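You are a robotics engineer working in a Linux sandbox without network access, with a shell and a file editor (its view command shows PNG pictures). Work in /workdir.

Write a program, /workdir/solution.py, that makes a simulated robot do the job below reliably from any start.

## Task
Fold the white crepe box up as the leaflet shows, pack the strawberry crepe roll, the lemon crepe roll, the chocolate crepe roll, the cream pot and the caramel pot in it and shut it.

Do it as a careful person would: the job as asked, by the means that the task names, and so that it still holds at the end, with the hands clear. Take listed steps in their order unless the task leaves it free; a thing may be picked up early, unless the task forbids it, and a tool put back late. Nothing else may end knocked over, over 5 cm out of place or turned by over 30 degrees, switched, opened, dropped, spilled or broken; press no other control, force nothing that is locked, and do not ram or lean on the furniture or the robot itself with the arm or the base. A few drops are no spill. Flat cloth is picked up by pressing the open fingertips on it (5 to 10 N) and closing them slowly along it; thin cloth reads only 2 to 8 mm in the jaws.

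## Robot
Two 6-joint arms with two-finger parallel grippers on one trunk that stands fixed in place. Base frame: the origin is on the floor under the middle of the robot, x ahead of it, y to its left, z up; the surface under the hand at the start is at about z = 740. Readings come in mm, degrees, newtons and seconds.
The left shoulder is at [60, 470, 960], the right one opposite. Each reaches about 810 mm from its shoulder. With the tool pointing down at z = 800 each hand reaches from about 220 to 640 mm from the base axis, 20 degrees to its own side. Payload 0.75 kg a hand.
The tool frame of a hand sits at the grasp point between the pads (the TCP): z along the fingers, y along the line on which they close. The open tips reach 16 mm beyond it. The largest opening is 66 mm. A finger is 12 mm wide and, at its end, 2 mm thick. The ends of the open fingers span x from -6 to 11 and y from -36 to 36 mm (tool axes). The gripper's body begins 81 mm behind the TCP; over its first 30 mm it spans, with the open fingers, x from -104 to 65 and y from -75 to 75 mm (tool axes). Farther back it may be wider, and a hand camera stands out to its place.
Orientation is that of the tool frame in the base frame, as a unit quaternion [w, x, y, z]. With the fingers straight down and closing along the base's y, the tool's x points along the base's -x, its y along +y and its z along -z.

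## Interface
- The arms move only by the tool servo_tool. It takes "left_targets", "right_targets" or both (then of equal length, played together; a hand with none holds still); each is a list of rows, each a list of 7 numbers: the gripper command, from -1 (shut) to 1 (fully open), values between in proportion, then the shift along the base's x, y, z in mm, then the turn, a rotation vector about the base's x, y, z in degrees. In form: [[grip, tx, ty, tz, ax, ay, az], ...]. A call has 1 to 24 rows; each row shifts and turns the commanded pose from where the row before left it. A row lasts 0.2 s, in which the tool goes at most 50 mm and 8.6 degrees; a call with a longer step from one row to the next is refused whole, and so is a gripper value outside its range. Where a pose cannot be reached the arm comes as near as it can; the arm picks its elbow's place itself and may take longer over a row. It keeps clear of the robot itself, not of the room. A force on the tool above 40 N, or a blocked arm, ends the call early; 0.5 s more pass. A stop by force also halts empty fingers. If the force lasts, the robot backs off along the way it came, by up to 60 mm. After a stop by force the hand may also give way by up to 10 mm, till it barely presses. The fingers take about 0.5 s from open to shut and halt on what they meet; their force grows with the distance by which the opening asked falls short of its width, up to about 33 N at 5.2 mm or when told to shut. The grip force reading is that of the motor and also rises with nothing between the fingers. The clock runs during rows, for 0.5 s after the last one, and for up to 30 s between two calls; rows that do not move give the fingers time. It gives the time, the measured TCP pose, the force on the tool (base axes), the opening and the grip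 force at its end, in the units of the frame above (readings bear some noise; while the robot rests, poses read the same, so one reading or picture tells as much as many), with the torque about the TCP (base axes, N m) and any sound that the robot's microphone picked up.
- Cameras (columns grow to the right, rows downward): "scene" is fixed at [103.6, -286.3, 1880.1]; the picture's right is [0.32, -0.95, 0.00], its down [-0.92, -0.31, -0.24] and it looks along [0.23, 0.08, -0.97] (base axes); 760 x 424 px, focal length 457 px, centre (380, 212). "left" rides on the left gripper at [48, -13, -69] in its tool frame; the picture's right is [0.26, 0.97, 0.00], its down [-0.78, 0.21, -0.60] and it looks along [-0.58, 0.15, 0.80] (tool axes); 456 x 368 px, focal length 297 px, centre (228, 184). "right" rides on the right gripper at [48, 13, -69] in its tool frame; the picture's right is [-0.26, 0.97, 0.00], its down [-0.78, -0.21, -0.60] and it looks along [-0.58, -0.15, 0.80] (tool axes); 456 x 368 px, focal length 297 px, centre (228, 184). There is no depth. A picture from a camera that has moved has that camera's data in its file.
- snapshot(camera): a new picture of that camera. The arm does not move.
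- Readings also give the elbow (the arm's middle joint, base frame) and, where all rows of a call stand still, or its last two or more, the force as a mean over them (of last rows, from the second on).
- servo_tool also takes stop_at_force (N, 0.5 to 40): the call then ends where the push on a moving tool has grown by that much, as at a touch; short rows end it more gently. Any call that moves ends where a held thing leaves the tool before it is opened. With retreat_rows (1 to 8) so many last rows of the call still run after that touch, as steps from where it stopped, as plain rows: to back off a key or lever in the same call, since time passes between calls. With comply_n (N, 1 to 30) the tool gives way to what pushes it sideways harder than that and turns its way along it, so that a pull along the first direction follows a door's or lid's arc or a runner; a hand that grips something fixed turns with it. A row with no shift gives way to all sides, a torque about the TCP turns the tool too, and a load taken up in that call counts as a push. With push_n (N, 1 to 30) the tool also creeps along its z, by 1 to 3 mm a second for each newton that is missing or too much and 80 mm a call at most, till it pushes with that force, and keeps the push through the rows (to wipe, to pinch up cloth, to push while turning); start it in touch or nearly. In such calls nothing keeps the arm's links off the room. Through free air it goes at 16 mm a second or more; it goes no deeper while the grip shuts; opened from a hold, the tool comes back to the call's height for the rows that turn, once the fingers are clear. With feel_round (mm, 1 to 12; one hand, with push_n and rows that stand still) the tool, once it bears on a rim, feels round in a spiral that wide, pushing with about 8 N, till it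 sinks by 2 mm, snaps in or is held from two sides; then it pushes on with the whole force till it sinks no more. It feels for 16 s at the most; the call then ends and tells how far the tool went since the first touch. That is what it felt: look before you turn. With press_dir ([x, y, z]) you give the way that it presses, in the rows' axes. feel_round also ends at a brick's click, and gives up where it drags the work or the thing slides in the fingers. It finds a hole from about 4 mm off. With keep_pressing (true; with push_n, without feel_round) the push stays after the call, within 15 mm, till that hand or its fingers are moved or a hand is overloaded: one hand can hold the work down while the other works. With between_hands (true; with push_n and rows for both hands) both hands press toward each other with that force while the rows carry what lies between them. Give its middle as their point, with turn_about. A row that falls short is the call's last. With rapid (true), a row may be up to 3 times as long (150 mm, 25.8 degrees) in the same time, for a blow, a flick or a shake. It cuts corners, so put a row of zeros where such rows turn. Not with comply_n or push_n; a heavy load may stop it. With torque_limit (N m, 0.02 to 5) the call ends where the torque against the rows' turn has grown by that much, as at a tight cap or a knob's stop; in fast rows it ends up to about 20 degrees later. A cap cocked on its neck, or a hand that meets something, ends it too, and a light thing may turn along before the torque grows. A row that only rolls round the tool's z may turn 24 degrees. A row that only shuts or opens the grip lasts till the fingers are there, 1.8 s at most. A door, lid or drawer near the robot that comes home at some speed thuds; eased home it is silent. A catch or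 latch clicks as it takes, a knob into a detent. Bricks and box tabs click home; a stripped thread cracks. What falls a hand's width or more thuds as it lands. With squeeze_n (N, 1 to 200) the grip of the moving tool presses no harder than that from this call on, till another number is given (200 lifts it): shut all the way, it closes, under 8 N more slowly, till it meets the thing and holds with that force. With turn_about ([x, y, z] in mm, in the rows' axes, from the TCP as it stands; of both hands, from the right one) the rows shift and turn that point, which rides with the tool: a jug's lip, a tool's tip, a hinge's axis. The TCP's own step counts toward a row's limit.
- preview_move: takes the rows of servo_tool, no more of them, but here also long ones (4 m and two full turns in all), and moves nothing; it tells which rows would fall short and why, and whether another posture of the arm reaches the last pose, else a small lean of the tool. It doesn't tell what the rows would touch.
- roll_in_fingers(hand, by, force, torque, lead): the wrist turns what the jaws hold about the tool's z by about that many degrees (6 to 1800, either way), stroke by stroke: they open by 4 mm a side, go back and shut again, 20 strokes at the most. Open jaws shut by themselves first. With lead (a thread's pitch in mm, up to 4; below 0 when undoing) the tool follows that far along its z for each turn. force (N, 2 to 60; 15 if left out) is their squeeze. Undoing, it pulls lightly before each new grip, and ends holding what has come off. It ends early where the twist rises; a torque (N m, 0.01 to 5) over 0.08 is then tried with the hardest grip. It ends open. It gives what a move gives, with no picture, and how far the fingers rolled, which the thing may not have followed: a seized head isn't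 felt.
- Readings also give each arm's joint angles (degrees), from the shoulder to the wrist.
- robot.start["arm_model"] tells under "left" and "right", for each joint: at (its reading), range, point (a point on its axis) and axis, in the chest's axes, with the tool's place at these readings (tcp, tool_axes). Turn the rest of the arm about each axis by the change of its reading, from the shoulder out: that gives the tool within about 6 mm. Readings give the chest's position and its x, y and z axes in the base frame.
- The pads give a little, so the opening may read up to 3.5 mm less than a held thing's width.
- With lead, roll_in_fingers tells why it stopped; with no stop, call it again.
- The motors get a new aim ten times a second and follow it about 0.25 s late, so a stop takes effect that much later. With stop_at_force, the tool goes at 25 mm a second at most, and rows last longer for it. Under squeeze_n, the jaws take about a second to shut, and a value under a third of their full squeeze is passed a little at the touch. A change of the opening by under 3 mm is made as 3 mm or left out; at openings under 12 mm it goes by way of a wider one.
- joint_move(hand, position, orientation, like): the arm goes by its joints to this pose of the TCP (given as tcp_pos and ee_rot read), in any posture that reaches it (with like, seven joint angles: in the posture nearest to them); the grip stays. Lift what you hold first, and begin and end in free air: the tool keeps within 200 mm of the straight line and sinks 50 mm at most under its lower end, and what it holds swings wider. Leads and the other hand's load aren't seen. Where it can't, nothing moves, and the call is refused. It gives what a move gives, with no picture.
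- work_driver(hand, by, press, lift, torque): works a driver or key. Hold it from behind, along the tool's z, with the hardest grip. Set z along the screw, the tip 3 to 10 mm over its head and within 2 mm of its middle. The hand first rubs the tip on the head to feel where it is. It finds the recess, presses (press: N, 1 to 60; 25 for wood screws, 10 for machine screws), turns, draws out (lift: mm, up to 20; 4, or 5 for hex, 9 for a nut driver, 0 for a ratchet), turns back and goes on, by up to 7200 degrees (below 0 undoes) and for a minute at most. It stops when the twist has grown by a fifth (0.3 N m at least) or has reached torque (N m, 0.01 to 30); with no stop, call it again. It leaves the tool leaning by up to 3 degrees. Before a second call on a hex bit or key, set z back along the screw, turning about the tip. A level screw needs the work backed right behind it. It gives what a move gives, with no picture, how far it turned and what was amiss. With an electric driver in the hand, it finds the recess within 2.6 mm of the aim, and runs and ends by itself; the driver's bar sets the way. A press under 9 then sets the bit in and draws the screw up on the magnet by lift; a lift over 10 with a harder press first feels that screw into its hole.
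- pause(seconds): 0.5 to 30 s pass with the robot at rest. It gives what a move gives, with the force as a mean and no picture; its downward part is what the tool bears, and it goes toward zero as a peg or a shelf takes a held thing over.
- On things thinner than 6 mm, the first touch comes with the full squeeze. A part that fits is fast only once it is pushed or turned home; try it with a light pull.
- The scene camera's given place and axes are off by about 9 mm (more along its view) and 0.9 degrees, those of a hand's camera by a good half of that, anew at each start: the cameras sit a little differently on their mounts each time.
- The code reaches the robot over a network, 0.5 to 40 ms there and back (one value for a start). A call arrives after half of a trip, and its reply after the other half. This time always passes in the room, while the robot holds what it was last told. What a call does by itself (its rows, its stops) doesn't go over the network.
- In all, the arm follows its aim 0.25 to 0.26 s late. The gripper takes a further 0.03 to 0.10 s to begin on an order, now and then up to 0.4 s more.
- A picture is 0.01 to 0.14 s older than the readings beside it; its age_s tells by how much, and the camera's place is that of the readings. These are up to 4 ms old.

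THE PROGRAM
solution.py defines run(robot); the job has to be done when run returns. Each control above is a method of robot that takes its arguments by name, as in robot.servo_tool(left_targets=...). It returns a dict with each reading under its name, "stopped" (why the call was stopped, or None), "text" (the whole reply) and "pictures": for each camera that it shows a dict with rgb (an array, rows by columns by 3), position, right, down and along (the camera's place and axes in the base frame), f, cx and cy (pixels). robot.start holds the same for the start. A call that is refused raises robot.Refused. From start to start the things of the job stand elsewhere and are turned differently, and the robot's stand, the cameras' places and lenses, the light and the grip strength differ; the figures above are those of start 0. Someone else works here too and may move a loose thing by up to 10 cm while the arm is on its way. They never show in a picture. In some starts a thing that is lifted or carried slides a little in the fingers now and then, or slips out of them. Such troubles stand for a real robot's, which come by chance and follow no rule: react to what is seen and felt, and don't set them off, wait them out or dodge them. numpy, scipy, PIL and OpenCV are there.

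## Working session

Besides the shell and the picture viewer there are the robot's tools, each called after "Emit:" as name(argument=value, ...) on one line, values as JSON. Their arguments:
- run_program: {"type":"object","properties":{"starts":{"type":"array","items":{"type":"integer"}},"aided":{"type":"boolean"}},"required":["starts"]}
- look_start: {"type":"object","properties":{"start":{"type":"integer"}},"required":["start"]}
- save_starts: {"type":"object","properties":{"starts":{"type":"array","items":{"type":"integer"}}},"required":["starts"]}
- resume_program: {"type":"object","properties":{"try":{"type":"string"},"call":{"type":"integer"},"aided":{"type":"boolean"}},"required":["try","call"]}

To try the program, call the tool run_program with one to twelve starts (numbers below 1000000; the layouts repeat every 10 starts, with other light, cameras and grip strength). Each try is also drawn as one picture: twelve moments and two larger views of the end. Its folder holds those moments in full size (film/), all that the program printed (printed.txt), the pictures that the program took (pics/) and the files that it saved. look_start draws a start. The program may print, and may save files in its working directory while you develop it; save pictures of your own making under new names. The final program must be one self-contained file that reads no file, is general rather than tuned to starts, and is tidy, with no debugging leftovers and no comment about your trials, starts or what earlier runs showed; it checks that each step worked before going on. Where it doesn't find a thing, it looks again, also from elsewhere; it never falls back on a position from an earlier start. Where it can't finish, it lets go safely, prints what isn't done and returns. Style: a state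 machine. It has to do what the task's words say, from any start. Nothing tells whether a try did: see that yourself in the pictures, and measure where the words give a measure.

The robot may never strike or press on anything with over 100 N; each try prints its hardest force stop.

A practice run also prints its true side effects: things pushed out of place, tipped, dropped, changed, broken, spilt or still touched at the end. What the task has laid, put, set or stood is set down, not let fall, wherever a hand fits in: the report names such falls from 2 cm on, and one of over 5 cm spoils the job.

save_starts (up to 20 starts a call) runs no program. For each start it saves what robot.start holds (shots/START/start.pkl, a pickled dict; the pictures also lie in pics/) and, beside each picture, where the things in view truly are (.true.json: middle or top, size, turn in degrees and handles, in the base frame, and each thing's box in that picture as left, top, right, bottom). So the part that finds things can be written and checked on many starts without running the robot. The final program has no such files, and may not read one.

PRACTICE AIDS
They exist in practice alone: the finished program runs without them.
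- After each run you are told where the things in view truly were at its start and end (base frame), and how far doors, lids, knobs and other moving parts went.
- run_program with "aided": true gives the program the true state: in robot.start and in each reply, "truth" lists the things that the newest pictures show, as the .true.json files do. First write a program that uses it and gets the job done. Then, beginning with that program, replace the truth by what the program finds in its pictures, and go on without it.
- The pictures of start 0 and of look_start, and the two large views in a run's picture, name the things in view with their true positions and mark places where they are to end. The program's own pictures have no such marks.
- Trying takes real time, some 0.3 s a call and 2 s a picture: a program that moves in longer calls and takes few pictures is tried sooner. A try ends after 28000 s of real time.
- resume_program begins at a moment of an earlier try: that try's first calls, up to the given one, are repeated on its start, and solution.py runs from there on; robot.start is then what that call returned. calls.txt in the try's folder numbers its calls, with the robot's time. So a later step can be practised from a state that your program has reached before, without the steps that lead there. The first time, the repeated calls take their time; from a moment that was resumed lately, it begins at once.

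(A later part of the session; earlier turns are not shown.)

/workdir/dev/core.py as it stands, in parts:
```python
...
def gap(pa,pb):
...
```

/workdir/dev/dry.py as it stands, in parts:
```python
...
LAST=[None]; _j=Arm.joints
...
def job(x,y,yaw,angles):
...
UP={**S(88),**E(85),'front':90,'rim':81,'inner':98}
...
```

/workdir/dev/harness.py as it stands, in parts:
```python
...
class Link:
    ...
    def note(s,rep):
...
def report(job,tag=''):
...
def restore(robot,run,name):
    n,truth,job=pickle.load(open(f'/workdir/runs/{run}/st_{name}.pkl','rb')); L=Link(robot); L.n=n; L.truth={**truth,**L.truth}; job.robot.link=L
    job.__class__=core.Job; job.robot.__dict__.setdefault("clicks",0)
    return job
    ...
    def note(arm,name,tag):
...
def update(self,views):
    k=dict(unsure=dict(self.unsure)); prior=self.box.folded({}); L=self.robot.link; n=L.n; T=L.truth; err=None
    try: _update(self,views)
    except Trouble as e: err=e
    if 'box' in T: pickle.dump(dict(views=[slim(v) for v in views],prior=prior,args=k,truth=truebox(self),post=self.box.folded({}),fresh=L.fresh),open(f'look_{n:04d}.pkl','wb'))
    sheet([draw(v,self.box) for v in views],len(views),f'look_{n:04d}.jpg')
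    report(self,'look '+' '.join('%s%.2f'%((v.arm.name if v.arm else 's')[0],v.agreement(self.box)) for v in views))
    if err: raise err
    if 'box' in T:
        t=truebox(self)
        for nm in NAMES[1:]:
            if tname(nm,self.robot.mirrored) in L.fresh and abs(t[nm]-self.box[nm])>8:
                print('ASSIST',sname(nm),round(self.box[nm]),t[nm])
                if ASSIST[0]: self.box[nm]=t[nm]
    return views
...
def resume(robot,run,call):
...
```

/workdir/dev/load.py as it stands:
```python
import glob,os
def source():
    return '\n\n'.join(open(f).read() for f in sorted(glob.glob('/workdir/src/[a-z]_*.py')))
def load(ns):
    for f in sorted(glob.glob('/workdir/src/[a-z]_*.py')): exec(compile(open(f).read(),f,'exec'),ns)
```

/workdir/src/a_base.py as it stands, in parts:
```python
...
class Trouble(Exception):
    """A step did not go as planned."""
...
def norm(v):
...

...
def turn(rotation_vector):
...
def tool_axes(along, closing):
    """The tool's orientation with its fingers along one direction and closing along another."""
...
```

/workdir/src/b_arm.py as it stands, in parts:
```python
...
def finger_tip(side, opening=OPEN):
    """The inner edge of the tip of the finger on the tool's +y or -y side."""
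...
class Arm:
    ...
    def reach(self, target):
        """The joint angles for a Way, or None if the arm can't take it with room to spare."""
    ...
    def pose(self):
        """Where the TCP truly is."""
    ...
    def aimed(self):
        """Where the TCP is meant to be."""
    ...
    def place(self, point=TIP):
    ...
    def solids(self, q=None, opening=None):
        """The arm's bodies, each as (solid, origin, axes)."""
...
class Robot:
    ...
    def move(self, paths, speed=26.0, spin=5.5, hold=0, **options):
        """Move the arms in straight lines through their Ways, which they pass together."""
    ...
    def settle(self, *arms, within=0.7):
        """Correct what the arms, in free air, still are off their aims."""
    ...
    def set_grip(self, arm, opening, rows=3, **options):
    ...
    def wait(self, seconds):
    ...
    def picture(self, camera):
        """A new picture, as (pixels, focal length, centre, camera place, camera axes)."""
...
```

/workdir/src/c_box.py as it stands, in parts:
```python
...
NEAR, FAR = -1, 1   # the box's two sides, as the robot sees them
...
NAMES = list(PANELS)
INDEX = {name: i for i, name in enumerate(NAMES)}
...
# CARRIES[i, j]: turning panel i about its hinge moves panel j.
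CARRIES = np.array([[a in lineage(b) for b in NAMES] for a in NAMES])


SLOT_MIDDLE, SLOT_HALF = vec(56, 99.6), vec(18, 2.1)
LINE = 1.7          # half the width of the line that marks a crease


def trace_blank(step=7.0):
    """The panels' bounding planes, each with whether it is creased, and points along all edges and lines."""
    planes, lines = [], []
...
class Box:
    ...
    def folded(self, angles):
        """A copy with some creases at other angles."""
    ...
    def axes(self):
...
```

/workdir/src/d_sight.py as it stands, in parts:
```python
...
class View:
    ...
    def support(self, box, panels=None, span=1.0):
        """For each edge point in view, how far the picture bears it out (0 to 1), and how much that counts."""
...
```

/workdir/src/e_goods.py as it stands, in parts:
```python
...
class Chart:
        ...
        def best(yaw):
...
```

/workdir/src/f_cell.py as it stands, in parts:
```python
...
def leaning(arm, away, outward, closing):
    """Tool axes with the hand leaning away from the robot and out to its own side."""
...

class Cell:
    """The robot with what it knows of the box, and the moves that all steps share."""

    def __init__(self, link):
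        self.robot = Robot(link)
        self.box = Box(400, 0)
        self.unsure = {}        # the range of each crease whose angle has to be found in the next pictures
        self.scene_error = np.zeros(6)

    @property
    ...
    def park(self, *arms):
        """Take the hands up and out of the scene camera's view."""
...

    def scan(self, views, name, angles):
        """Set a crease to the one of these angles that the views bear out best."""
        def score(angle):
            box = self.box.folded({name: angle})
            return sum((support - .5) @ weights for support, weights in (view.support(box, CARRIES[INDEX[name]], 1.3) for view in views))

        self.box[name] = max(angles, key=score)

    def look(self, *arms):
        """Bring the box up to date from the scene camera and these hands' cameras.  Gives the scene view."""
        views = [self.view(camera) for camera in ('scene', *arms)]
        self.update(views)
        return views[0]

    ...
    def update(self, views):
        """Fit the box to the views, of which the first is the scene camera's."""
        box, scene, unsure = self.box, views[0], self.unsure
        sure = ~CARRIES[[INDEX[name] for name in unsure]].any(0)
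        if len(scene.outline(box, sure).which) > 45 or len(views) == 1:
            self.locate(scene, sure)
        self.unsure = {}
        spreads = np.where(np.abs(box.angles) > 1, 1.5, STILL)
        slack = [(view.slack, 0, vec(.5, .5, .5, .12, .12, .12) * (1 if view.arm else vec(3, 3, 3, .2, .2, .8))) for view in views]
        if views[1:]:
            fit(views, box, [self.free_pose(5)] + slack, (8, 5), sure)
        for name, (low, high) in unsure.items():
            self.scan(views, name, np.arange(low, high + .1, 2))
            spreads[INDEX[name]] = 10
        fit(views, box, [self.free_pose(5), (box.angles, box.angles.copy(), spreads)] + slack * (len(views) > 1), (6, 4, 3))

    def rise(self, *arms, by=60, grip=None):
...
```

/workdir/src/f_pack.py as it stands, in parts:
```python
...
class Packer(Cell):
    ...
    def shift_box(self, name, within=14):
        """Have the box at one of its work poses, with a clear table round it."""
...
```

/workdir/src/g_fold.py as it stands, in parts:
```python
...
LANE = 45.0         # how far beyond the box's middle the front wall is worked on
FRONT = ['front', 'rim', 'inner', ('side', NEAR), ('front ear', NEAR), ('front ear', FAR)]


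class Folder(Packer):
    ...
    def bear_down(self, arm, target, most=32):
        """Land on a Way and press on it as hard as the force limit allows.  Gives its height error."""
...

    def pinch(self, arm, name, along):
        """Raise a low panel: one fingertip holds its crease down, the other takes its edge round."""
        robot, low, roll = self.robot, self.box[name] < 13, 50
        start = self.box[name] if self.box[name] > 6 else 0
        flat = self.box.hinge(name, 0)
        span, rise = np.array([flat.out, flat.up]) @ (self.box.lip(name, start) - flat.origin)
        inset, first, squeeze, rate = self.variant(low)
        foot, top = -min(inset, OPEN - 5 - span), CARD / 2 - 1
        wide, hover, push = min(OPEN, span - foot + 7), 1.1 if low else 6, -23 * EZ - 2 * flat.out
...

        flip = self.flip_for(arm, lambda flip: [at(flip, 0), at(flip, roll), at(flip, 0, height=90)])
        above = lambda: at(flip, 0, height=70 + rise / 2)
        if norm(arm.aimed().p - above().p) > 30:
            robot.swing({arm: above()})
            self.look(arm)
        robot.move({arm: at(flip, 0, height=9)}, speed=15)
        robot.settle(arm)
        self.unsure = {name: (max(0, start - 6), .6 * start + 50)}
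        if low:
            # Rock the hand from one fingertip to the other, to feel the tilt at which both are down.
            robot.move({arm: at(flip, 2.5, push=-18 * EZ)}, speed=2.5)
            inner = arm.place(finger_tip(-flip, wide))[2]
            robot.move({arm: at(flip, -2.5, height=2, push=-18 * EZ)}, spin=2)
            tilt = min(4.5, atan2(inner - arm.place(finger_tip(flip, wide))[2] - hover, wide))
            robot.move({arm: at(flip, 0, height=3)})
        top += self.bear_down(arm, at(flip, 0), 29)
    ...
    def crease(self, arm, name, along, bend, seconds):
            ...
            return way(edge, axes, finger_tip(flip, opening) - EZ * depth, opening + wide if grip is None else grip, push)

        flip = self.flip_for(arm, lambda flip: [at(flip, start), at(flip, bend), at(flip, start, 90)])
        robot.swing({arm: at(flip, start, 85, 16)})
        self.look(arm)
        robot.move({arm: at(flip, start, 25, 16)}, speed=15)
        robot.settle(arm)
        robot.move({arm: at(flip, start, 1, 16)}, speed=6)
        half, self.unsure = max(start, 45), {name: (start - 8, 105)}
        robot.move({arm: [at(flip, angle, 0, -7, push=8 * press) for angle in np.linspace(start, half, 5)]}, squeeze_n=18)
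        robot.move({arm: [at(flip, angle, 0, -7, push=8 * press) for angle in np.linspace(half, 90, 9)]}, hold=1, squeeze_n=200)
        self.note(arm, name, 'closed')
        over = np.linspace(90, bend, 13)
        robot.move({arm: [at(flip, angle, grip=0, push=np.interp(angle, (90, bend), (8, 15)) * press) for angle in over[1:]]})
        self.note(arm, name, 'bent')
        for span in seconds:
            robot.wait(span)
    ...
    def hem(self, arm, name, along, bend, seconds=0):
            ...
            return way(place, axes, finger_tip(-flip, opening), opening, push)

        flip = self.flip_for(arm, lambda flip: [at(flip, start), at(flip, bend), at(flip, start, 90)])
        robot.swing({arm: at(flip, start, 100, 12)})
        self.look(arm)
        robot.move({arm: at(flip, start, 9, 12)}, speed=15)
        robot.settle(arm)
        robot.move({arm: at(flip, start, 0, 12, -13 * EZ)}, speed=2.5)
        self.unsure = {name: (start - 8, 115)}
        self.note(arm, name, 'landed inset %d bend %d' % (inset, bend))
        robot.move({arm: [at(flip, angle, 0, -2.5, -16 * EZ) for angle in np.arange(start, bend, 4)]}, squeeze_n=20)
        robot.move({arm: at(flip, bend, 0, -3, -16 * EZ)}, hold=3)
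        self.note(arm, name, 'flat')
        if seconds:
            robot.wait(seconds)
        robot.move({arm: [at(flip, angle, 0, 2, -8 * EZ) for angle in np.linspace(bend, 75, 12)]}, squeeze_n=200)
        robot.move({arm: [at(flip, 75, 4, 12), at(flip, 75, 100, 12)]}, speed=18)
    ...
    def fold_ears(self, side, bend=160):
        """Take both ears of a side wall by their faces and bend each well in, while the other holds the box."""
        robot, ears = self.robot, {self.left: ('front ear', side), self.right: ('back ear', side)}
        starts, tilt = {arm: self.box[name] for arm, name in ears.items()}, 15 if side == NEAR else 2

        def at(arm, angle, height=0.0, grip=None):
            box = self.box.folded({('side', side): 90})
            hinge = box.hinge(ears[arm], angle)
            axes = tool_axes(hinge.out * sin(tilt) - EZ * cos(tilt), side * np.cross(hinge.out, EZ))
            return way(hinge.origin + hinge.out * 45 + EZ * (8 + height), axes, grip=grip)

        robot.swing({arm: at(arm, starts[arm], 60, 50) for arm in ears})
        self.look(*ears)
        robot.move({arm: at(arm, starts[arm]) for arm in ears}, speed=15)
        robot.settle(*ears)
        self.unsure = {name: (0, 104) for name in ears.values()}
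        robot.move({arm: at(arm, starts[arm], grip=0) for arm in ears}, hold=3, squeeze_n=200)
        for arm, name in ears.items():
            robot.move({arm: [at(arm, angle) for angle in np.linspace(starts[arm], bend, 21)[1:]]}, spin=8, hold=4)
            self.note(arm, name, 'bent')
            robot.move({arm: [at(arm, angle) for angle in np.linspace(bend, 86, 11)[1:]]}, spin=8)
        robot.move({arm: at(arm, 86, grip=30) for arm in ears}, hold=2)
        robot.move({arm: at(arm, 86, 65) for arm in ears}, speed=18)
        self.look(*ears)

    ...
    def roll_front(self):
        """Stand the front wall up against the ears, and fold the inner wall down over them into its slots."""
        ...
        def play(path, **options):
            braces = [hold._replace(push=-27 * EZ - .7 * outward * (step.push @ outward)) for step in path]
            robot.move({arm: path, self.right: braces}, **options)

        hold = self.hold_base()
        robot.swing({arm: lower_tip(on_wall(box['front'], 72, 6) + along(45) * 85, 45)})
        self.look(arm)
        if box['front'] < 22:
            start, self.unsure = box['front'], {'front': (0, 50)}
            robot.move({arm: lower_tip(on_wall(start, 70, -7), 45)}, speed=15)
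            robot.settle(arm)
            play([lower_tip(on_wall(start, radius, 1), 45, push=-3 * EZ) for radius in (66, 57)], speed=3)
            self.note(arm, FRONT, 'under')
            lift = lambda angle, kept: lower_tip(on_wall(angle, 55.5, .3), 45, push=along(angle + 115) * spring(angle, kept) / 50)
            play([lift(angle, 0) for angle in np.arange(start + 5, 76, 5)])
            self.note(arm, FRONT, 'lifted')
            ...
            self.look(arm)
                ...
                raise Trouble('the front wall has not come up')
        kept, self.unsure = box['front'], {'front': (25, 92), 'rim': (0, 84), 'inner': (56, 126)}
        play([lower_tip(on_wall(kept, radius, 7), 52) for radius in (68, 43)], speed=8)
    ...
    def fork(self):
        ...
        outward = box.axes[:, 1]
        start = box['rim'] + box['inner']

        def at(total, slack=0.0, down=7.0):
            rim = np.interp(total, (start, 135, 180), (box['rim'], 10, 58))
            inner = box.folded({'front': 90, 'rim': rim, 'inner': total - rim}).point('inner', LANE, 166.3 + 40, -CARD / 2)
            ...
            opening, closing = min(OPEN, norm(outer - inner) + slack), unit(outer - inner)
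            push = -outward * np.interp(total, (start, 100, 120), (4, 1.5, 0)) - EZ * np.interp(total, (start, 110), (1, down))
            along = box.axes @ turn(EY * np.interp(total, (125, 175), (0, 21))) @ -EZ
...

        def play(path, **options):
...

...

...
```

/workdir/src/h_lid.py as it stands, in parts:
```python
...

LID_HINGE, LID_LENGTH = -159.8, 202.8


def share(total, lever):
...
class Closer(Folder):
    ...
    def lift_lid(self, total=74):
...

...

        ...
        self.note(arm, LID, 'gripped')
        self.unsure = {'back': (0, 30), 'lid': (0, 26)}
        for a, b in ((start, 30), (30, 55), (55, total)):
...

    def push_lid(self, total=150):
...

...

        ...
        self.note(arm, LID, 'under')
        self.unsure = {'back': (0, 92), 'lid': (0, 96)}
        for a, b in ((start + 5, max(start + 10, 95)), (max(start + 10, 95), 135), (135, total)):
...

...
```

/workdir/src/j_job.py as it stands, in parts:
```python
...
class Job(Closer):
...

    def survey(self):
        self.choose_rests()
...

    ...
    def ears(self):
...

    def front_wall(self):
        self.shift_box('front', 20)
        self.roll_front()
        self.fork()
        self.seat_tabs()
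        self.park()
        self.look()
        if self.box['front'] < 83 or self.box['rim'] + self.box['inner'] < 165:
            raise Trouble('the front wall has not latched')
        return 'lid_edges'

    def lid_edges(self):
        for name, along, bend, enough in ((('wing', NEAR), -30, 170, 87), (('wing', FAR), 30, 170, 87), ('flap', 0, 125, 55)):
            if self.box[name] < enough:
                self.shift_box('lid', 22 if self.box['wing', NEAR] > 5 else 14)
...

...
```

```bash
cd /workdir; cat dev/core.py | sed -n 1,60p; cat > tmp/s1.py <<'P'
import sys; sys.path.insert(0,'/workdir/dev')
from dry import *
j=job(368,0,0,UP); box=j.box; L,R=j.left,j.right
fork=way(box.at(LANE,106.5+1.6,15),tool_axes(box.axes@turn(EY*21)@-EZ,EY),finger_tip(1,9),9)
ql=L.reach(fork); print('left',ql)
walls=[s for n,s in zip(NAMES,box.solids()) if n not in('front','rim','inner')]
for closing,pt,nm in((EY,TIP-vec(0,8.5,20),'EY'),(EX,TIP+vec(12.2,0,-20),'EX'),(-EX,TIP+vec(-12.2,0,-20),'-EX')):
  for lean in(50,60,64,68,72):
    for x in(-62,-45,-30):
        ax=leaning(R,0,lean,closing); w=way(box.at(x,101,57),ax,pt,grip=0); q=R.reach(w)
        if q is None: print(nm,lean,x,'no',LAST[0]); continue
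        S=R.solids(q,0)
        print(nm,lean,x,q.round(),'box gap %.0f'%gap(S[:4],walls),'arm gap %.0f'%gap(S,L.solids(ql,9)),'xaxis',ax[:,0].round(1))
P
python3 tmp/s1.py
```

```text
import sys; sys.path.insert(0,'/workdir/dev')
import load as _l; _l.load(globals())
import pickle,time
np.set_printoptions(precision=1,suppress=True,linewidth=200)
def draw(view,box,scale=1):
    im=cv2.resize(view.rgb[:,:,::-1],None,fx=scale,fy=scale,interpolation=cv2.INTER_CUBIC if scale>1 else cv2.INTER_AREA)
    for u in view.outline(box).pixels: cv2.circle(im,tuple(np.round((u+.5)*scale*4-2).astype(int)),3,(0,0,255),-1,cv2.LINE_AA,2)
    return im
def sheet(ims,cols,path='/workdir/tmp/m1.png'):
    h=max(i.shape[0] for i in ims);w=max(i.shape[1] for i in ims); M=np.zeros(((len(ims)+cols-1)//cols*h,cols*w,3),np.uint8)
    for k,i in enumerate(ims): r,c=divmod(k,cols); M[r*h:r*h+i.shape[0],c*w:c*w+i.shape[1]]=i
    cv2.imwrite(path,M)
class Fake:
    def __init__(s,start): s.start=start; s.pictures=start['pictures']
    def snapshot(s,camera): return {'pictures':s.pictures}
def cloud(parts):
    out=[]
    for solid,o,A in parts:
        c=solid.corners; P=np.vstack([c]+[(c[i]*(1-t)+c[k]*t)[None] for i in range(len(c)) for k in range(i) for t in (.25,.5,.75)])
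        out.append(P@A.T+o)
    return np.vstack(out)
def gap(pa,pb):
    ca,cb=cloud(pa),cloud(pb)
    return min(min(s.distance((cb-o)@A).min() for s,o,A in pa),min(s.distance((ca-o)@A).min() for s,o,A in pb))
left [40.3 58.8 52.5 13.4 85.2 37.2]
EY 50 -62 [60. 47. 82. 78. 23. -8.] box gap 17 arm gap 8 xaxis [-1.  0.  0.]
EY 50 -45 [58. 49. 79. 75. 25. -5.] box gap 16 arm gap -2 xaxis [-1.  0.  0.]
EY 50 -30 [57. 50. 76. 72. 26. -2.] box gap 16 arm gap -10 xaxis [-1.  0.  0.]
EY 60 -62 [ 59.  48.  87. 111.  29. -40.] box gap 6 arm gap 12 xaxis [-1.  0.  0.]
EY 60 -45 [ 57.  50.  84. 106.  30. -36.] box gap 7 arm gap -2 xaxis [-1.  0.  0.]
EY 60 -30 [ 55.  51.  81. 102.  30. -33.] box gap 7 arm gap -10 xaxis [-1.  0.  0.]
EY 64 -62 [ 58.  49.  88. 119.  33. -49.] box gap 2 arm gap 15 xaxis [-1.  0.  0.]
EY 64 -45 [ 56.  50.  85. 115.  33. -45.] box gap 2 arm gap -2 xaxis [-1.  0.  0.]
EY 64 -30 [ 55.  52.  82. 111.  34. -42.] box gap 6 arm gap -9 xaxis [-1.  0.  0.]
EY 68 -62 [ 58.  50.  89. 125.  37. -55.] box gap 0 arm gap 15 xaxis [-1.  0.  0.]
EY 68 -45 [ 56.  52.  86. 121.  37. -52.] box gap -1 arm gap -0 xaxis [-1.  0.  0.]
EY 68 -30 [ 54.  53.  83. 118.  38. -49.] box gap 6 arm gap -8 xaxis [-1.  0.  0.]
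EY 72 -62 [ 57.  52.  90. 130.  42. -60.] box gap 0 arm gap 14 xaxis [-1.  0.  0.]
EY 72 -45 [ 56.  53.  87. 126.  42. -57.] box gap -1 arm gap 2 xaxis [-1.  0.  0.]
EY 72 -30 [ 54.  54.  84. 123.  42. -54.] box gap 6 arm gap -5 xaxis [-1.  0.  0.]
EX 50 -62 [59. 48. 86. 88. 23. 71.] box gap -6 arm gap 15 xaxis [-0.   0.6  0.8]
EX 50 -45 [57. 49. 83. 84. 25. 75.] box gap 11 arm gap 15 xaxis [-0.   0.6  0.8]
EX 50 -30 [56. 50. 80. 80. 26. 78.] box gap 15 arm gap 5 xaxis [-0.   0.6  0.8]
EX 60 -62 [ 58.  50.  89. 116.  31.  43.] box gap -6 arm gap 23 xaxis [-0.   0.5  0.9]
EX 60 -45 [ 56.  51.  86. 112.  31.  47.] box gap 2 arm gap 18 xaxis [-0.   0.5  0.9]
EX 60 -30 [ 55.  52.  84. 108.  32.  50.] box gap 2 arm gap 5 xaxis [-0.   0.5  0.9]
EX 64 -62 [ 58.  51.  90. 123.  35.  36.] box gap -7 arm gap 25 xaxis [-0.   0.4  0.9]
EX 64 -45 [ 56.  52.  87. 119.  35.  39.] box gap -3 arm gap 17 xaxis [-0.   0.4  0.9]
EX 64 -30 [ 54.  53.  84. 115.  35.  43.] box gap -3 arm gap 5 xaxis [-0.   0.4  0.9]
EX 68 -62 [ 57.  53.  90. 128.  40.  31.] box gap -11 arm gap 28 xaxis [-0.   0.4  0.9]
EX 68 -45 [ 56.  54.  87. 124.  39.  34.] box gap -11 arm gap 16 xaxis [-0.   0.4  0.9]
EX 68 -30 [ 54.  55.  85. 121.  39.  37.] box gap -11 arm gap 5 xaxis [-0.   0.4  0.9]
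EX 72 -62 [ 57.  54.  90. 132.  44.  27.] box gap -12 arm gap 30 xaxis [-0.   0.3  1. ]
EX 72 -45 [ 55.  55.  87. 129.  44.  30.] box gap -12 arm gap 17 xaxis [-0.   0.3  1. ]
EX 72 -30 [ 54.  56.  85. 126.  44.  32.] box gap -12 arm gap 7 xaxis [-0.   0.3  1. ]
-EX 50 -62 [  59.   48.   85.   86.   23. -107.] box gap 4 arm gap 14 xaxis [ 0.  -0.6 -0.8]
-EX 50 -45 [  58.   49.   82.   82.   24. -103.] box gap 21 arm gap 13 xaxis [ 0.  -0.6 -0.8]
-EX 50 -30 [  56.   50.   80.   78.   26. -100.] box gap 26 arm gap 9 xaxis [ 0.  -0.6 -0.8]
-EX 60 -62 [  58.   49.   89.  115.   30. -136.] box gap 4 arm gap 21 xaxis [ 0.  -0.5 -0.9]
-EX 60 -45 [  56.   51.   86.  111.   31. -132.] box gap 14 arm gap 20 xaxis [ 0.  -0.5 -0.9]
-EX 60 -30 [  55.   52.   83.  107.   31. -129.] box gap 12 arm gap 12 xaxis [ 0.  -0.5 -0.9]
-EX 64 -62 [  58.   51.   90.  122.   35. -143.] box gap 3 arm gap 23 xaxis [ 0.  -0.4 -0.9]
-EX 64 -45 [  56.   52.   87.  118.   35. -140.] box gap 8 arm gap 23 xaxis [ 0.  -0.4 -0.9]
-EX 64 -30 [  55.   53.   84.  114.   35. -136.] box gap 6 arm gap 12 xaxis [ 0.  -0.4 -0.9]
-EX 68 -62 [  57.   52.   90.  128.   39. -148.] box gap 2 arm gap 26 xaxis [ 0.  -0.4 -0.9]
-EX 68 -45 [  56.   53.   87.  124.   39. -145.] box gap 2 arm gap 24 xaxis [ 0.  -0.4 -0.9]
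-EX 68 -30 [  54.   54.   85.  121.   39. -142.] box gap 0 arm gap 14 xaxis [ 0.  -0.4 -0.9]
-EX 72 -62 [  57.   54.   90.  132.   44. -152.] box gap -1 arm gap 29 xaxis [ 0.  -0.3 -1. ]
-EX 72 -45 [  55.   55.   87.  128.   44. -150.] box gap -1 arm gap 23 xaxis [ 0.  -0.3 -1. ]
-EX 72 -30 [  54.   56.   85.  125.   43. -147.] box gap -1 arm gap 17 xaxis [ 0.  -0.3 -1. ]
```

```bash
cd /workdir; python3 - <<'P'
s=open('src/g_fold.py').read()
s=s.replace('''    def pinch(self, arm, name, along):''','''    def press_harder(self, arm, most=36):
        """Add to a downward push till the force reading is this high."""
        for _ in range(3):
            more = np.sqrt(max(0, most ** 2 - norm(arm.force[:2]) ** 2)) - arm.force[2]
            if more > 1.5:
                change = arm.lag(arm.aim, -.7 * min(more, 12) * EZ) - arm.lag(arm.aim, ZERO)
                self.robot.play({arm: [(arm.aim + change * share, arm.grip, arm.push) for share in (.5, 1, 1)]})

    def pinch(self, arm, name, along):''')
open('src/g_fold.py','w').write(s)
P
cat > solution.py <<'P'
import sys; sys.path.insert(0,'/workdir/dev')
from harness import *
def seat_tabs(self):
    robot, box, arm, left = self.robot, self.box, self.right, self.left
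    axes, fork, clicks = box.axes @ leaning(arm, 0, 62, EY), left.aimed(), robot.clicks
    at = lambda back, height: way(box.at(-62, 101 - back, 60 + height), axes, TIP - vec(0, 8.5, 20), grip=0)
    self.rise(arm, by=50)
    robot.move({arm: [at(60, 30), at(0, 10)]}, speed=20)
    robot.settle(arm)
    N=lambda t: self.note(arm, FRONT[:3], '%s %.1f %s %.1f' % (t, left.opening, left.force, left.place()[2]))
    N('above')
    self.bear_down(arm, at(0, -2), most=33); N('down')
    robot.wait(1); N('w')
    self.press_harder(arm); N('harder')
    robot.wait(2); N('w')
    view=self.view('scene'); cv2.imwrite('v0.png',view.rgb[...,::-1]); cv2.imwrite('v1.png',self.view(left).rgb[...,::-1]); cv2.imwrite('v2.png',self.view(arm).rgb[...,::-1])
    if robot.clicks==clicks:
        robot.move({left: Way(fork.p - 5 * EZ, fork.R, push=-12 * EZ)}, speed=1.5); N('slid')
        self.press_harder(arm); N('harder')
        robot.wait(2); N('w')
    if robot.clicks==clicks:
        robot.move({left: Way(left.pose().p, fork.R, 14)}, hold=2); N('open')
        self.press_harder(arm); N('harder')
        robot.wait(4); N('w')
    robot.set_grip(left, 40, 3, squeeze_n=200)
    robot.move({arm: [at(0, 10), at(30, 40), at(130, 70)], left: [Way(fork.p + 20 * EZ, fork.R),Way(fork.p + 50 * EZ, fork.R), Way(fork.p + 80 * EZ, fork.R)]}); N('off')
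@experiment
def run(robot):
    j=restore(robot,'105_start4',355)
    for it in j.items: it.berth=None
    j.roll_front(); j.fork(); seat_tabs(j); j.park(); j.robot.picture('scene'); report(j,'END')
P
```

```text
(no output)
```

Emit:
resume_program(try="105_start4", call=355, aided=true)

```text
start 4: the program ran to its end; ended at 575 s after 44 calls; force stops 1, the hardest at 40 N; side effects: none; picture: runs/106_start4/film.png
truly, at the start (base frame, mm): white crepe box middle [465.0, 59.0, 741.0], turned -175.0 degrees; strawberry crepe roll middle [405.0, 439.0, 750.0], turned 113.0 degrees; white crepe box inside top [465.0, 57.0, 743.0], turned -175.0 degrees; lemon crepe roll middle [693.0, 336.0, 750.0], turned -178.0 degrees; chocolate crepe roll middle [404.0, -426.0, 750.0], turned -164.0 degrees; cream pot middle [303.0, -165.0, 750.0], turned -116.0 degrees; caramel pot middle [668.0, -333.0, 750.0], turned -6.0 degrees; white crepe box right front ear middle [325.0, 179.0, 741.0], turned to -0.0 degrees (shut 90.0, open 0.0); white crepe box right side middle [337.0, 47.0, 741.0], turned to 0.0 degrees (shut 90.0, open 0.0); white crepe box right back ear middle [350.0, -85.0, 741.0], turned to 0.0 degrees (shut 90.0, open 0.0); white crepe box front wall middle [452.0, 192.0, 741.0], turned to -0.0 degrees (shut 90.0, open 0.0); white crepe box wall top middle [449.0, 221.0, 741.0], turned to -0.0 degrees (shut 90.0, open 0.0); white crepe box inner wall middle [447.0, 250.0, 741.0], turned to 0.0 degrees (shut 90.0, open 0.0); white crepe box right lid wing middle [372.0, -216.0, 741.0], turned to 0.0 degrees (shut 90.0, open 0.0); white crepe box back wall middle [478.0, -74.0, 741.0], turned to -0.0 degrees (shut 90.0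, open 0.0); white crepe box lid middle [490.0, -201.0, 741.0], turned to 0.0 degrees (shut 90.0, open 0.0)
truly, at the end (base frame, mm): white crepe box middle [375.0, 12.0, 742.0], turned 179.0 degrees; strawberry crepe roll middle [409.0, 548.0, 750.0], turned 150.0 degrees; white crepe box inside top [375.0, 10.0, 743.0], turned 179.0 degrees; lemon crepe roll middle [693.0, 336.0, 750.0], turned -178.0 degrees; chocolate crepe roll middle [418.0, -557.0, 750.0], turned 60.0 degrees; cream pot middle [352.0, -519.0, 750.0], turned -176.0 degrees; caramel pot middle [668.0, -333.0, 750.0], turned -6.0 degrees; white crepe box right lid wing middle [251.0, -251.0, 742.0], turned to 0.1 degrees (shut 90.0, open 0.0); white crepe box right back ear middle [300.0, -93.0, 768.0], turned to 84.8 degrees (shut 90.0, open 0.0); white crepe box wall top middle [377.0, 115.0, 795.0], turned to 86.2 degrees (shut 90.0, open 0.0); white crepe box lid middle [369.0, -249.0, 741.0], turned to 0.0 degrees (shut 90.0, open 0.0); white crepe box right side middle [273.0, 14.0, 768.0], turned to 89.1 degrees (shut 90.0, open 0.0); white crepe box front wall middle [377.0, 119.0, 768.0], turned to 89.5 degrees (shut 90.0, open 0.0); white crepe box inner wall middle [377.0, 111.0, 769.0], turned to 93.0 degrees (shut 90.0, open 0.0); white crepe box lid flap middle [367.0, -373.0, 742.0], turned to 0.3 degrees (shut 90.0, open 0.0); white crepe box back wall middle [372.0, -121.0, 742.0], turned to -0.0 degrees (shut 90.0, open 0.0)
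truly, parts that move: white crepe box right front ear turns from 90 (shut) to 0 (open) degrees: -0 at the start, -10.6 to 154.6 on the way, 89.6 at the end; white crepe box right side turns from 90 (shut) to 0 (open) degrees: 0 at the start, -1.4 to 139.8 on the way, 89.1 at the end; white crepe box right back ear turns from 90 (shut) to 0 (open) degrees: 0 at the start, -1 to 156.8 on the way, 84.8 at the end; white crepe box front wall turns from 90 (shut) to 0 (open) degrees: -0 at the start, -0.2 to 90.5 on the way, 89.5 at the end; white crepe box wall top turns from 90 (shut) to 0 (open) degrees: -0 at the start, -0.2 to 87.5 on the way, 86.2 at the end; white crepe box inner wall turns from 90 (shut) to 0 (open) degrees: 0 at the start, -0.4 to 137.1 on the way, 93 at the end; white crepe box right lid wing turns from 90 (shut) to 0 (open) degrees: 0 at the start, 0 to 0.2 on the way, 0.1 at the end; white crepe box back wall turns from 90 (shut) to 0 (open) degrees: -0 at the start, -1.5 to 0.3 on the way, -0 at the end
```

```bash
cd /workdir; python3 tmp/lg.py 106_start4 0 9999 . front,rim,inner | tail -28
```

```text
[364 t517] look s0.96 l0.93 box [373 7.4 -0.5] [371, 11] 180 inner=76/76
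[368] under l at [425 154 765] err [5.2 7.7 1.5] F [-12 12 14] op 65 front=0.5 rim=-0 inner=75.7
[369] lifted l at [422 103 824] err [3.1 -1. 6.4] F [-5. 8.2 5.6] op 65 front=78 rim=0.5 inner=75.7
[372 t528] look s0.96 l0.86 box [373 9.6 -0.5] [371, 11] 180 front=39/37 inner=75/76
[375] in l at [418 134 787] err [-1.4 1.2 -1.5] F [2.4 -1.5 1.7] op 65 front=36 rim=0.5 inner=75.7
[376] up l at [416 91 806] err [-2.8 -1.7 -0.3] F [-7.2 11 5. ] op 66 front=90 rim=0.5 inner=75.7
[376] holder r at [414 -13 742 ] err [0.1 -0.1 -0.1] F [3.4 0.1 25] op 0
[378] fork 120 l at [416 98 781] err [-3.3 -0.3 -1.5] F [-6.6 6.3 4.9] op 37 front=89 rim=7.3 inner=115.7
[379] fork 150 l at [416 100 775] err [-2.9 -3.5 8.8] F [-10 9.3 19] op 28 front=89 rim=17 inner=120.5
[380] fork 175 l at [417 105 772] err [-2.4 -5.7 13] F [-11 9.3 17] op 17 front=90 rim=32 inner=125.1
[381] shut l at [417 106 771] err [-2.3 -6.7 13 ] F [4.6 -5.3 10] op 16 front=90 rim=37 inner=124
[385] above 10 [-4.9 4.4 3.6] 769 r at [311 130 802] err [-1.2 -2.3 -5.6] F [5.8 8.8 -7.3] op 0 front=90 rim=51 inner=122.8
[387] down 8.3 [3.6 -2.6 5.2] 768 r at [311 131 796] err [-1. -1.2 0.6] F [-4.5 -7. 24 ] op 0 front=90 rim=59 inner=120.4
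[388] w 8.3 [3.4 -2.2 5.9] 768 r at [311 131 796] err [-0.9 -1.1 0.5] F [-4.8 -7.2 24] op 0 front=90 rim=60 inner=119.4
[389] harder 8.3 [2.2 -0.5 4.1] 768 r at [311 131 796] err [2. 4.6 16] F [-0.7 -2.6 37] op 0 front=90 rim=61 inner=118.4
[390] w 8.3 [0.6 -0.4 4.3] 767 r at [311 131 795] err [2. 4.4 16] F [-1.6 -2.6 36] op 0 front=90 rim=65 inner=114.5
!! 394 ['heard: click, click']
[394] slid 8.8 [-5.4 3.9 24] 764 r at [311 129 793] err [2. 3. 13] F [-1.6 -0.9 37] op 0 front=89 rim=85 inner=94.6
[394] harder 8.8 [-5.4 3.9 24] 764 r at [311 129 793] err [2. 3. 13] F [-1.6 -0.9 37] op 0 front=89 rim=85 inner=94.6
[395] w 8.6 [-3. 2.4 23] 762 r at [311 129 793] err [1.9 3.1 13] F [-0.3 -1. 36] op 0 front=89 rim=87 inner=93
[397] off 39 [2.8 -2.4 -5.2] 834 r at [310 3.9 864] err [-1.1 1.2 -3.8] F [4.5 6. -6.7] op 0 front=89 rim=86 inner=93
[399 t575] END box [373 9.6 -0.5] [375, 12] 179 front=39/90 rim=0/86 inner=75/93
```

```bash
cd /workdir; python3 - <<'P'
import re
s=open('src/g_fold.py').read()
i=s.index('    def seat_tabs(self):')
s=s[:i]+'''    def seat_tabs(self):
        """Press on the rim, while the left fingers stroke the inner wall down, till the tabs click into their slots."""
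        robot, box, arm, left = self.robot, self.box, self.right, self.left
        axes, fork, clicks = box.axes @ leaning(arm, 0, 62, EY), left.aimed(), robot.clicks
        at = lambda back, height: way(box.at(-62, 101 - back, 60 + height), axes, TIP - vec(0, 8.5, 20), grip=0)
        self.rise(arm, by=50)
        robot.move({arm: [at(60, 30), at(0, 12)]}, speed=20)
        robot.settle(arm)
        self.note(arm, FRONT, 'above %.1f' % left.opening)
        self.bear_down(arm, at(0, -2), most=33)
        for opening in (0, 0, 0, 14):
            self.press_harder(arm, 35)
            stroke = fork.p * vec(1, 1, 0) + EZ * max(left.pose().p[2] - 7, TABLE + 26)
            robot.move({left: Way(stroke, fork.R, opening, -16 * EZ * (opening == 0))}, speed=1.5, hold=8)
            self.note(arm, FRONT, 'pressed %.1f %s %.1f' % (left.opening, left.force, left.place()[2]))
            self.latched = robot.clicks > clicks
            if self.latched:
                break
        robot.set_grip(left, 40, 4, squeeze_n=200)
        robot.move({arm: [at(0, 10), at(30, 40), at(130, 70)], left: [Way(fork.p + EZ * up, fork.R) for up in (20, 50, 80)]})
        if self.latched:
            self.box = box.folded({**LATCHED, **{(name, side): 89 for name in ('side', 'front ear') for side in (NEAR, FAR)}})
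'''
s=s.replace('''FRONT = ['front', 'rim', 'inner', ('side', NEAR), ('front ear', NEAR), ('front ear', FAR)]
''','''FRONT = ['front', 'rim', 'inner']
LATCHED = {'front': 90, 'rim': 86, 'inner': 93}
FRONT_STATES = [LATCHED] + [{'front': front, 'rim': rim, 'inner': inner} for front in range(30, 67, 3)
                            for rim, inner in ((0, 65), (0, 75), (25, 76), (42, 73))]
''')
s=s.replace("self.unsure = {name: (max(0, start - 6), .6 * start + 50)}","self.unsure = [between(name, max(0, start - 6), .6 * start + 50)]")
s=s.replace("half, self.unsure = max(start, 45), {name: (start - 8, 105)}","half, self.unsure = max(start, 45), [between(name, start - 8, 105)]")
s=s.replace("self.unsure = {name: (start - 8, 115)}","self.unsure = [between(name, start - 8, 115)]")
s=s.replace("self.unsure = {name: (0, 104) for name in ears.values()}","self.unsure = [between(name, 0, 104) for name in ears.values()]")
s=s.replace("start, self.unsure = box['front'], {'front': (0, 50)}","start, self.unsure = box['front'], [between('front', 0, 50)]")
s=s.replace("kept, self.unsure = box['front'], {'front': (25, 92), 'rim': (0, 84), 'inner': (56, 126)}","kept, self.unsure = box['front'], [FRONT_STATES]")
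s=s.replace("""        start = box['rim'] + box['inner']

        def at(total, slack=0.0, down=7.0):
            rim = np.interp(total, (start, 135, 180), (box['rim'], 10, 58))""","""        start = min(box['rim'] + box['inner'], 116)

        def at(total, slack=0.0, down=7.0):
            rim = np.interp(total, (start, 135, 180), (min(box['rim'], 42), 10, 58))""")
s=s.replace("push = -outward * np.interp(total, (start, 100, 120), (4, 1.5, 0)) - EZ * np.interp(total, (start, 110), (1, down))","push = -outward * np.interp(total, (70, 100, 120), (4, 1.5, 0)) - EZ * np.interp(total, (start, start + 35), (1, down))")
open('src/g_fold.py','w').write(s)

s=open('src/f_cell.py').read()
s=s.replace('''class Cell:
''','''def between(name, low, high):
    """Guesses at a crease's angle."""
    return [{name: angle} for angle in np.arange(low, high + .1, 2)]


class Cell:
''')
s=s.replace("self.unsure = {}        # the range of each crease whose angle has to be found in the next pictures","self.unsure = []        # lists of guesses at the creases' angles, for the next pictures to choose from")
old=s[s.index("    def scan(self"):s.index("    def look(self")]
s=s.replace(old,'''    def scan(self, views, guesses):
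        """Fold the box as in the guess that the views bear out best."""
        def score(angles):
            supports = [view.support(self.box.folded(angles), carried(angles), 1.3) for view in views]
            return sum((support - .5) @ weights for support, weights in supports)

        self.box.angles[:] = self.box.folded(max(guesses, key=score)).angles

''')
s=s.replace("sure = ~CARRIES[[INDEX[name] for name in unsure]].any(0)","sure = ~carried(name for guesses in unsure for name in guesses[0])")
s=s.replace("        self.unsure = {}\n","        self.unsure = []\n")
s=s.replace("""        for name, (low, high) in unsure.items():
            self.scan(views, name, np.arange(low, high + .1, 2))
            spreads[INDEX[name]] = 10
""","""        for guesses in unsure:
            self.scan(views, guesses)
            spreads[[INDEX[name] for name in guesses[0]]] = 10 / len(guesses[0])
""")
open('src/f_cell.py','w').write(s)
s=open('src/c_box.py').read()
s=s.replace('''for a in NAMES])


SLOT''','''for a in NAMES])


def carried(names):
    """Which panels these creases move."""
    return CARRIES[[INDEX[name] for name in names]].any(0)


SLOT''')
open('src/c_box.py','w').write(s)
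s=open('src/h_lid.py').read()
s=s.replace("self.unsure = {'back': (0, 30), 'lid': (0, 26)}","self.unsure = [[{'back': back, 'lid': lid} for back in range(0, 25, 3) for lid in range(0, 19, 3)]]")
s=s.replace("self.unsure = {'back': (0, 92), 'lid': (0, 96)}","self.unsure = [LID_STATES]")
s=s.replace("""LID_HINGE, LID_LENGTH = -159.8, 202.8
""","""LID_HINGE, LID_LENGTH = -159.8, 202.8
LID_STATES = [{'back': back, 'lid': lid} for back in (*range(4, 85, 5), 88) for lid in range(2, 96, 7) if abs(back - lid) < 40]
""")
open('src/h_lid.py','w').write(s)
s=open('src/j_job.py').read()
old=s[s.index("    def front_wall(self):"):s.index("    def lid_edges")]
s=s.replace(old,'''    def front_wall(self):
        if not self.latched:
            self.shift_box('front', 20)
            self.roll_front()
            self.fork()
            self.seat_tabs()
        self.park()
        self.look()
        self.latched &= self.box['front'] > 80
        if not self.latched:
            raise Trouble('the front wall has not latched')
        return 'lid_edges'

''')
s=s.replace('''    def survey(self):''','''    latched = False     # whether the front wall's tabs have clicked home

    def survey(self):''')
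open('src/j_job.py','w').write(s)
s=open('dev/harness.py').read()
s=s.replace("k=dict(unsure=dict(self.unsure))","k=dict(unsure=list(self.unsure))")
s=s.replace("""    job.__class__=core.Job;""","""    if isinstance(job.unsure,dict): job.unsure=[]
    for it in job.items: it.__dict__.setdefault('berth',None)
    job.__class__=core.Job;""")
open('dev/harness.py','w').write(s)
P
python3 dev/dry.py 2>&1 | cut -c1-200 | grep -i "front\|shut\|lift\|Error\|line"
cat > solution.py <<'P'
import sys; sys.path.insert(0,'/workdir/dev')
from harness import *
@experiment
def run(robot):
    resume(robot,'105_start4',355)
P
```

```text
front t=76 gap (13, 'bear_down') q3 49 FAIL (20,0,-5) (0,-20,-5) (14,-14,-5) the left arm does not reach [444.  82. 774.][41. 70. 29. 12. 97. 36.]
lift t=29 gap (999, 0) q3 74 
shut t=58 gap (69, 'tuck_flap') q3 70 
reshut t=54 gap (69, 'tuck_flap') q3 70 
```

Emit:
resume_program(try="105_start4", call=355, aided=true)

```text
start 4: the program ran to its end; ended at 1096 s after 404 calls; force stops 0; side effects: none; picture: runs/107_start4/film.png
truly, at the start (base frame, mm): white crepe box middle [465.0, 59.0, 741.0], turned -175.0 degrees; strawberry crepe roll middle [405.0, 439.0, 750.0], turned 113.0 degrees; white crepe box inside top [465.0, 57.0, 743.0], turned -175.0 degrees; lemon crepe roll middle [693.0, 336.0, 750.0], turned -178.0 degrees; chocolate crepe roll middle [404.0, -426.0, 750.0], turned -164.0 degrees; cream pot middle [303.0, -165.0, 750.0], turned -116.0 degrees; caramel pot middle [668.0, -333.0, 750.0], turned -6.0 degrees; white crepe box right front ear middle [325.0, 179.0, 741.0], turned to -0.0 degrees (shut 90.0, open 0.0); white crepe box right side middle [337.0, 47.0, 741.0], turned to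 0.0 degrees (shut 90.0, open 0.0); white crepe box right back ear middle [350.0, -85.0, 741.0], turned to 0.0 degrees (shut 90.0, open 0.0); white crepe box front wall middle [452.0, 192.0, 741.0], turned to -0.0 degrees (shut 90.0, open 0.0); white crepe box wall top middle [449.0, 221.0, 741.0], turned to -0.0 degrees (shut 90.0, open 0.0); white crepe box inner wall middle [447.0, 250.0, 741.0], turned to 0.0 degrees (shut 90.0, open 0.0); white crepe box right lid wing middle [372.0, -216.0, 741.0], turned to 0.0 degrees (shut 90.0, open 0.0); white crepe box back wall middle [478.0, -74.0, 741.0], turned to -0.0 degrees (shut 90.0, open 0.0); white crepe box lid middle [490.0, -201.0, 741.0], turned to 0.0 degrees (shut 90.0, open 0.0)
truly, at the end (base frame, mm): white crepe box middle [398.0, 7.0, 741.0], turned 176.0 degrees; strawberry crepe roll middle [440.0, 30.0, 753.0], turned 86.0 degrees; white crepe box inside top [397.0, 5.0, 743.0], turned 176.0 degrees; lemon crepe roll middle [394.0, 38.0, 753.0], turned 86.0 degrees; chocolate crepe roll middle [342.0, 32.0, 753.0], turned 86.0 degrees; cream pot middle [420.0, -69.0, 753.0], turned -69.0 degrees; caramel pot middle [668.0, -333.0, 750.0], turned -6.0 degrees; white crepe box right lid wing middle [286.0, -252.0, 763.0], turned to 94.2 degrees (shut 90.0, open 0.0); white crepe box right back ear middle [318.0, -95.0, 769.0], turned to 84.2 degrees (shut 90.0, open 0.0); white crepe box lid flap middle [375.0, -365.0, 761.0], turned to 64.4 degrees (shut 90.0, open 0.0); white crepe box lid middle [381.0, -254.0, 742.0], turned to -0.0 degrees (shut 90.0, open 0.0); white crepe box right side middle [296.0, 13.0, 768.0], turned to 88.9 degrees (shut 90.0, open 0.0); white crepe box wall top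 middle [404.0, 110.0, 795.0], turned to 83.5 degrees (shut 90.0, open 0.0); white crepe box front wall middle [404.0, 113.0, 768.0], turned to 89.5 degrees (shut 90.0, open 0.0); white crepe box back wall middle [389.0, -126.0, 741.0], turned to 0.0 degrees (shut 90.0, open 0.0); white crepe box inner wall middle [404.0, 106.0, 769.0], turned to 95.7 degrees (shut 90.0, open 0.0)
truly, parts that move: white crepe box right front ear turns from 90 (shut) to 0 (open) degrees: -0 at the start, -0 to 89.6 on the way, 89.6 at the end; white crepe box right side turns from 90 (shut) to 0 (open) degrees: 0 at the start, 0 to 89.1 on the way, 88.9 at the end; white crepe box right back ear turns from 90 (shut) to 0 (open) degrees: 0 at the start, 0 to 84.9 on the way, 84.2 at the end; white crepe box front wall turns from 90 (shut) to 0 (open) degrees: -0 at the start, -0 to 90.8 on the way, 89.5 at the end; white crepe box wall top turns from 90 (shut) to 0 (open) degrees: -0 at the start, -0 to 86.9 on the way, 83.5 at the end; white crepe box inner wall turns from 90 (shut) to 0 (open) degrees: 0 at the start, 0 to 124.1 on the way, 95.7 at the end; white crepe box right lid wing turns from 90 (shut) to 0 (open) degrees: 0 at the start, -0.1 to 166.8 on the way, 94.2 at the end; white crepe box back wall turns from 90 (shut) to 0 (open) degrees: -0 at the start, -2.5 to 0.1 on the way, 0 at the end
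```

```bash
cd /workdir; bash tmp/sum.sh 107; python3 tmp/lg.py 107_start4 0 9999 'pressed|click|==|VARIANT|look|rolled|squeezed|flat' front,rim,inner,wN,wF,flap | sed -n '1,/== packing/p' | sed -E 's/box \[.*\] -?[0-9]+//' | cut -c1-150
```

```text
## 107_start4
front_wallx1@355 lid_edgesx12@392 packingx8@594
   702 move < pick < carry < pack < packing | packing: the right arm does not reach [ 677. -334.  762.]
   719 move < pick < carry < pack < packing | packing: the right arm does not reach [ 677. -334.  762.]
   736 move < pick < carry < pack < packing | packing: the right arm does not reach [ 677. -334.  762.]
   753 move < pick < carry < pack < packing | packing: the right arm does not reach [ 677. -334.  762.]
   Not done: stopped at packing.
   [759 t1096] END box [399.3   6.   -3.8] [398.0, 7.0, 741.0] 176.0  front=92/90 rim=86/84 inner=92/96 flap=62/64 sN=87/89 feN=89/90 beN=85/84 wN=94/94 sF=90/89 feF=89/90 beF=83/83 wF=98/94
== front_wall call 355 t 506 cpu 0
[364 t517] look s0.97 l0.94  inner=76/76 wF=0/1
[372 t528] look s0.96 l0.85  front=40/38 inner=75/76 wF=0/1
!! 388 ['heard: click, click']
[388] pressed 8.8 [-4. 2.5 12] 765 r at [312 131 793] err [1.7 5. 14 ] F [1.7 3.4 35 ] op 0 front=89 rim=86 inner=93.8
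[392 t570] look s0.96  front=91/90 rim=86/86 inner=93/94 wF=0/1
== lid_edges call 392 t 570 cpu 1
[393 t570] look s0.97  front=91/90 rim=86/86 inner=93/94 wF=0/1
[396 t575] look s0.96 l0.94  front=91/90 rim=86/86 inner=93/94
[405 t583] look s0.95 l0.92 r0.93  front=91/90 rim=86/85 inner=93/94
VARIANT True (5, 12, 16, 8)
[409 t590] look s0.95 r0.89  front=91/90 rim=86/85 inner=93/94
[418] squeezed 742 739 r at [282 -299 740] err [-0.3 0.4 0.2] F [-6.4 -2.3 33] op 46 wN=0.9
[420] squeezed 742 739 r at [282 -299 740] err [-0.5 0.2 0.4] F [-9.5 -5.4 31 ] op 45 wN=1.3
[421] rolled r at [289 -299 758] err [-0.7 0.4 0.8] F [-7.6 -3.1 26] op 41 wN=52.3
[428 t613] look s0.94 r0.92  front=91/90 rim=87/85 inner=94/94 wN=18/22
== lid_edges call 428 t 613 cpu 4
VARIANT False (5, 16, 16, 5)
[434] squeezed 742 744 r at [291 -301 743] err [-0.7 -0.4 0.4] F [-9. -2.7 22] op 45 wN=22.7
[435] rolled r at [299 -301 759] err [-1.1 -0.4 0.6] F [-8.5 -3.6 23] op 38 wN=73.8
[441 t630] look s0.94 r0.97  front=91/90 rim=87/85 inner=94/94 wN=34/36
== lid_edges call 441 t 630 cpu 4
[444 t632] look s0.94 r0.94  front=91/90 rim=87/85 inner=94/94 wN=34/36
[451] flat r at [336 -300 746] err [-5.7 -2.9 0.9] F [-11 -5. 22] op 6.5 wN=153.5
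[455 t651] look s0.95 r0.97  front=91/90 rim=87/85 inner=94/94 wN=86/83
== lid_edges call 455 t 651 cpu 5
[458 t652] look s0.95 r0.85  front=91/90 rim=86/85 inner=93/94 wN=85/83
[462] flat r at [357 -296 745] err [-4.2 -1.1 1.4] F [-7.3 -3.1 16] op 7 wN=166.8
[466 t668] look s0.94 r0.97  front=91/90 rim=86/85 inner=93/94 wN=94/94
== lid_edges call 466 t 668 cpu 6
[468 t671] look s0.95  front=91/90 rim=85/85 inner=92/94 wN=92/94
[471 t676] look s0.94 l0.91  front=91/90 rim=86/85 inner=92/94 wN=92/94
[484 t688] look s0.95 l0.93 r0.93  front=91/90 rim=86/84 inner=92/95 wN=92/94
VARIANT True (10, 11, 11, 5)
[488 t694] look s0.95 r0.95  front=91/90 rim=86/84 inner=92/95 wN=91/94
[495] squeezed 741 740 r at [521 -301 740] err [-1.3 -0.3 0.3] F [8.3 2.5 17] op 57 wF=1.8
[497] squeezed 741 739 r at [522 -302 740] err [1.1 -0.6 0.7] F [11 2.8 18] op 53 wF=1.3
[498] rolled r at [514 -301 759] err [2. 0. -0.1] F [7.4 0.3 23 ] op 41 wF=51.7
[505 t717] look s0.89 r0.96  front=91/90 rim=86/84 inner=92/95 wN=92/94 wF=18/22
== lid_edges call 505 t 717 cpu 8
VARIANT False (5, 12, 12, 5)
[511] squeezed 741 744 r at [510 -299 743 ] err [-0.6 3.3 0.3] F [9.5 3.3 16 ] op 46 wF=22.4
[512] rolled r at [501 -299 759] err [1.3 3.6 0.8] F [8.4 3.1 22] op 39 wF=72.7
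[518 t734] look s0.87 r0.86  front=91/90 rim=86/84 inner=92/95 wN=92/94 wF=32/35
== lid_edges call 518 t 734 cpu 8
[521 t735] look s0.88 r0.94  front=91/90 rim=86/84 inner=92/95 wN=92/94 wF=32/35
[528] flat r at [470 -306 746] err [3.4 -0.5 1.4] F [6.7 2.5 19] op 6.8 wF=155.6
[532 t754] look s0.89 r0.91  front=91/90 rim=86/84 inner=92/95 wN=93/94 wF=84/86
== lid_edges call 532 t 754 cpu 9
[535 t756] look s0.91 r0.92  front=91/90 rim=86/84 inner=92/95 wN=94/94 wF=84/86
[541] flat r at [449 -306 746] err [4.5 -1.2 2.2] F [5. -0.2 14] op 7 wF=164.8
[545 t774] look s0.90 r0.95  front=91/90 rim=86/84 inner=92/95 wN=94/94 wF=93/94
== lid_edges call 545 t 774 cpu 10
VARIANT True (5, 12, 16, 8)
[548 t778] look s0.92 r0.93  front=91/90 rim=86/84 inner=92/95 wN=94/94 wF=95/94
[557] squeezed 741 740 r at [370 -396 740] err [-0.6 -0.3 0. ] F [-8.1 -4. 33] op 48 flap=0.4
[559] squeezed 741 739 r at [369 -398 740] err [-0.9 -1.8 0.4] F [-5.8 -5. 30] op 44 flap=1.2
[560] rolled r at [371 -390 759] err [0.4 0. 1.5] F [-1.6 -3.2 28] op 41 flap=52.1
[567 t801] look s0.92 r0.91  front=91/90 rim=86/84 inner=93/95 flap=25/22 wN=94/94 wF=96/94
== lid_edges call 567 t 801 cpu 10
VARIANT False (10, 10, 10, 5)
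[573] squeezed 741 744 r at [369 -389 743] err [0.2 -0.2 -0. ] F [-7.3 -4.7 25] op 50 flap=22.9
[574] rolled r at [370 -380 760] err [0.3 -4.1 1.3] F [-5.6 -8.1 23] op 39 flap=77.9
[581 t819] look s0.92 r0.94  front=90/90 rim=86/84 inner=92/95 flap=37/35 wN=94/94 wF=96/94
== lid_edges call 581 t 819 cpu 11
[584 t820] look s0.92 r0.95  front=90/90 rim=85/84 inner=92/95 flap=37/35 wN=94/94 wF=97/94
[590] flat r at [372 -350 748] err [-2.2 -2.6 0.7] F [-5.8 -3.3 20 ] op 14 flap=124.2
[594 t837] look s0.92 r0.96  front=90/90 rim=86/84 inner=92/95 flap=64/64 wN=93/94 wF=97/94
== lid_edges call 594 t 837 cpu 11
== packing call 594 t 837 cpu 11
```

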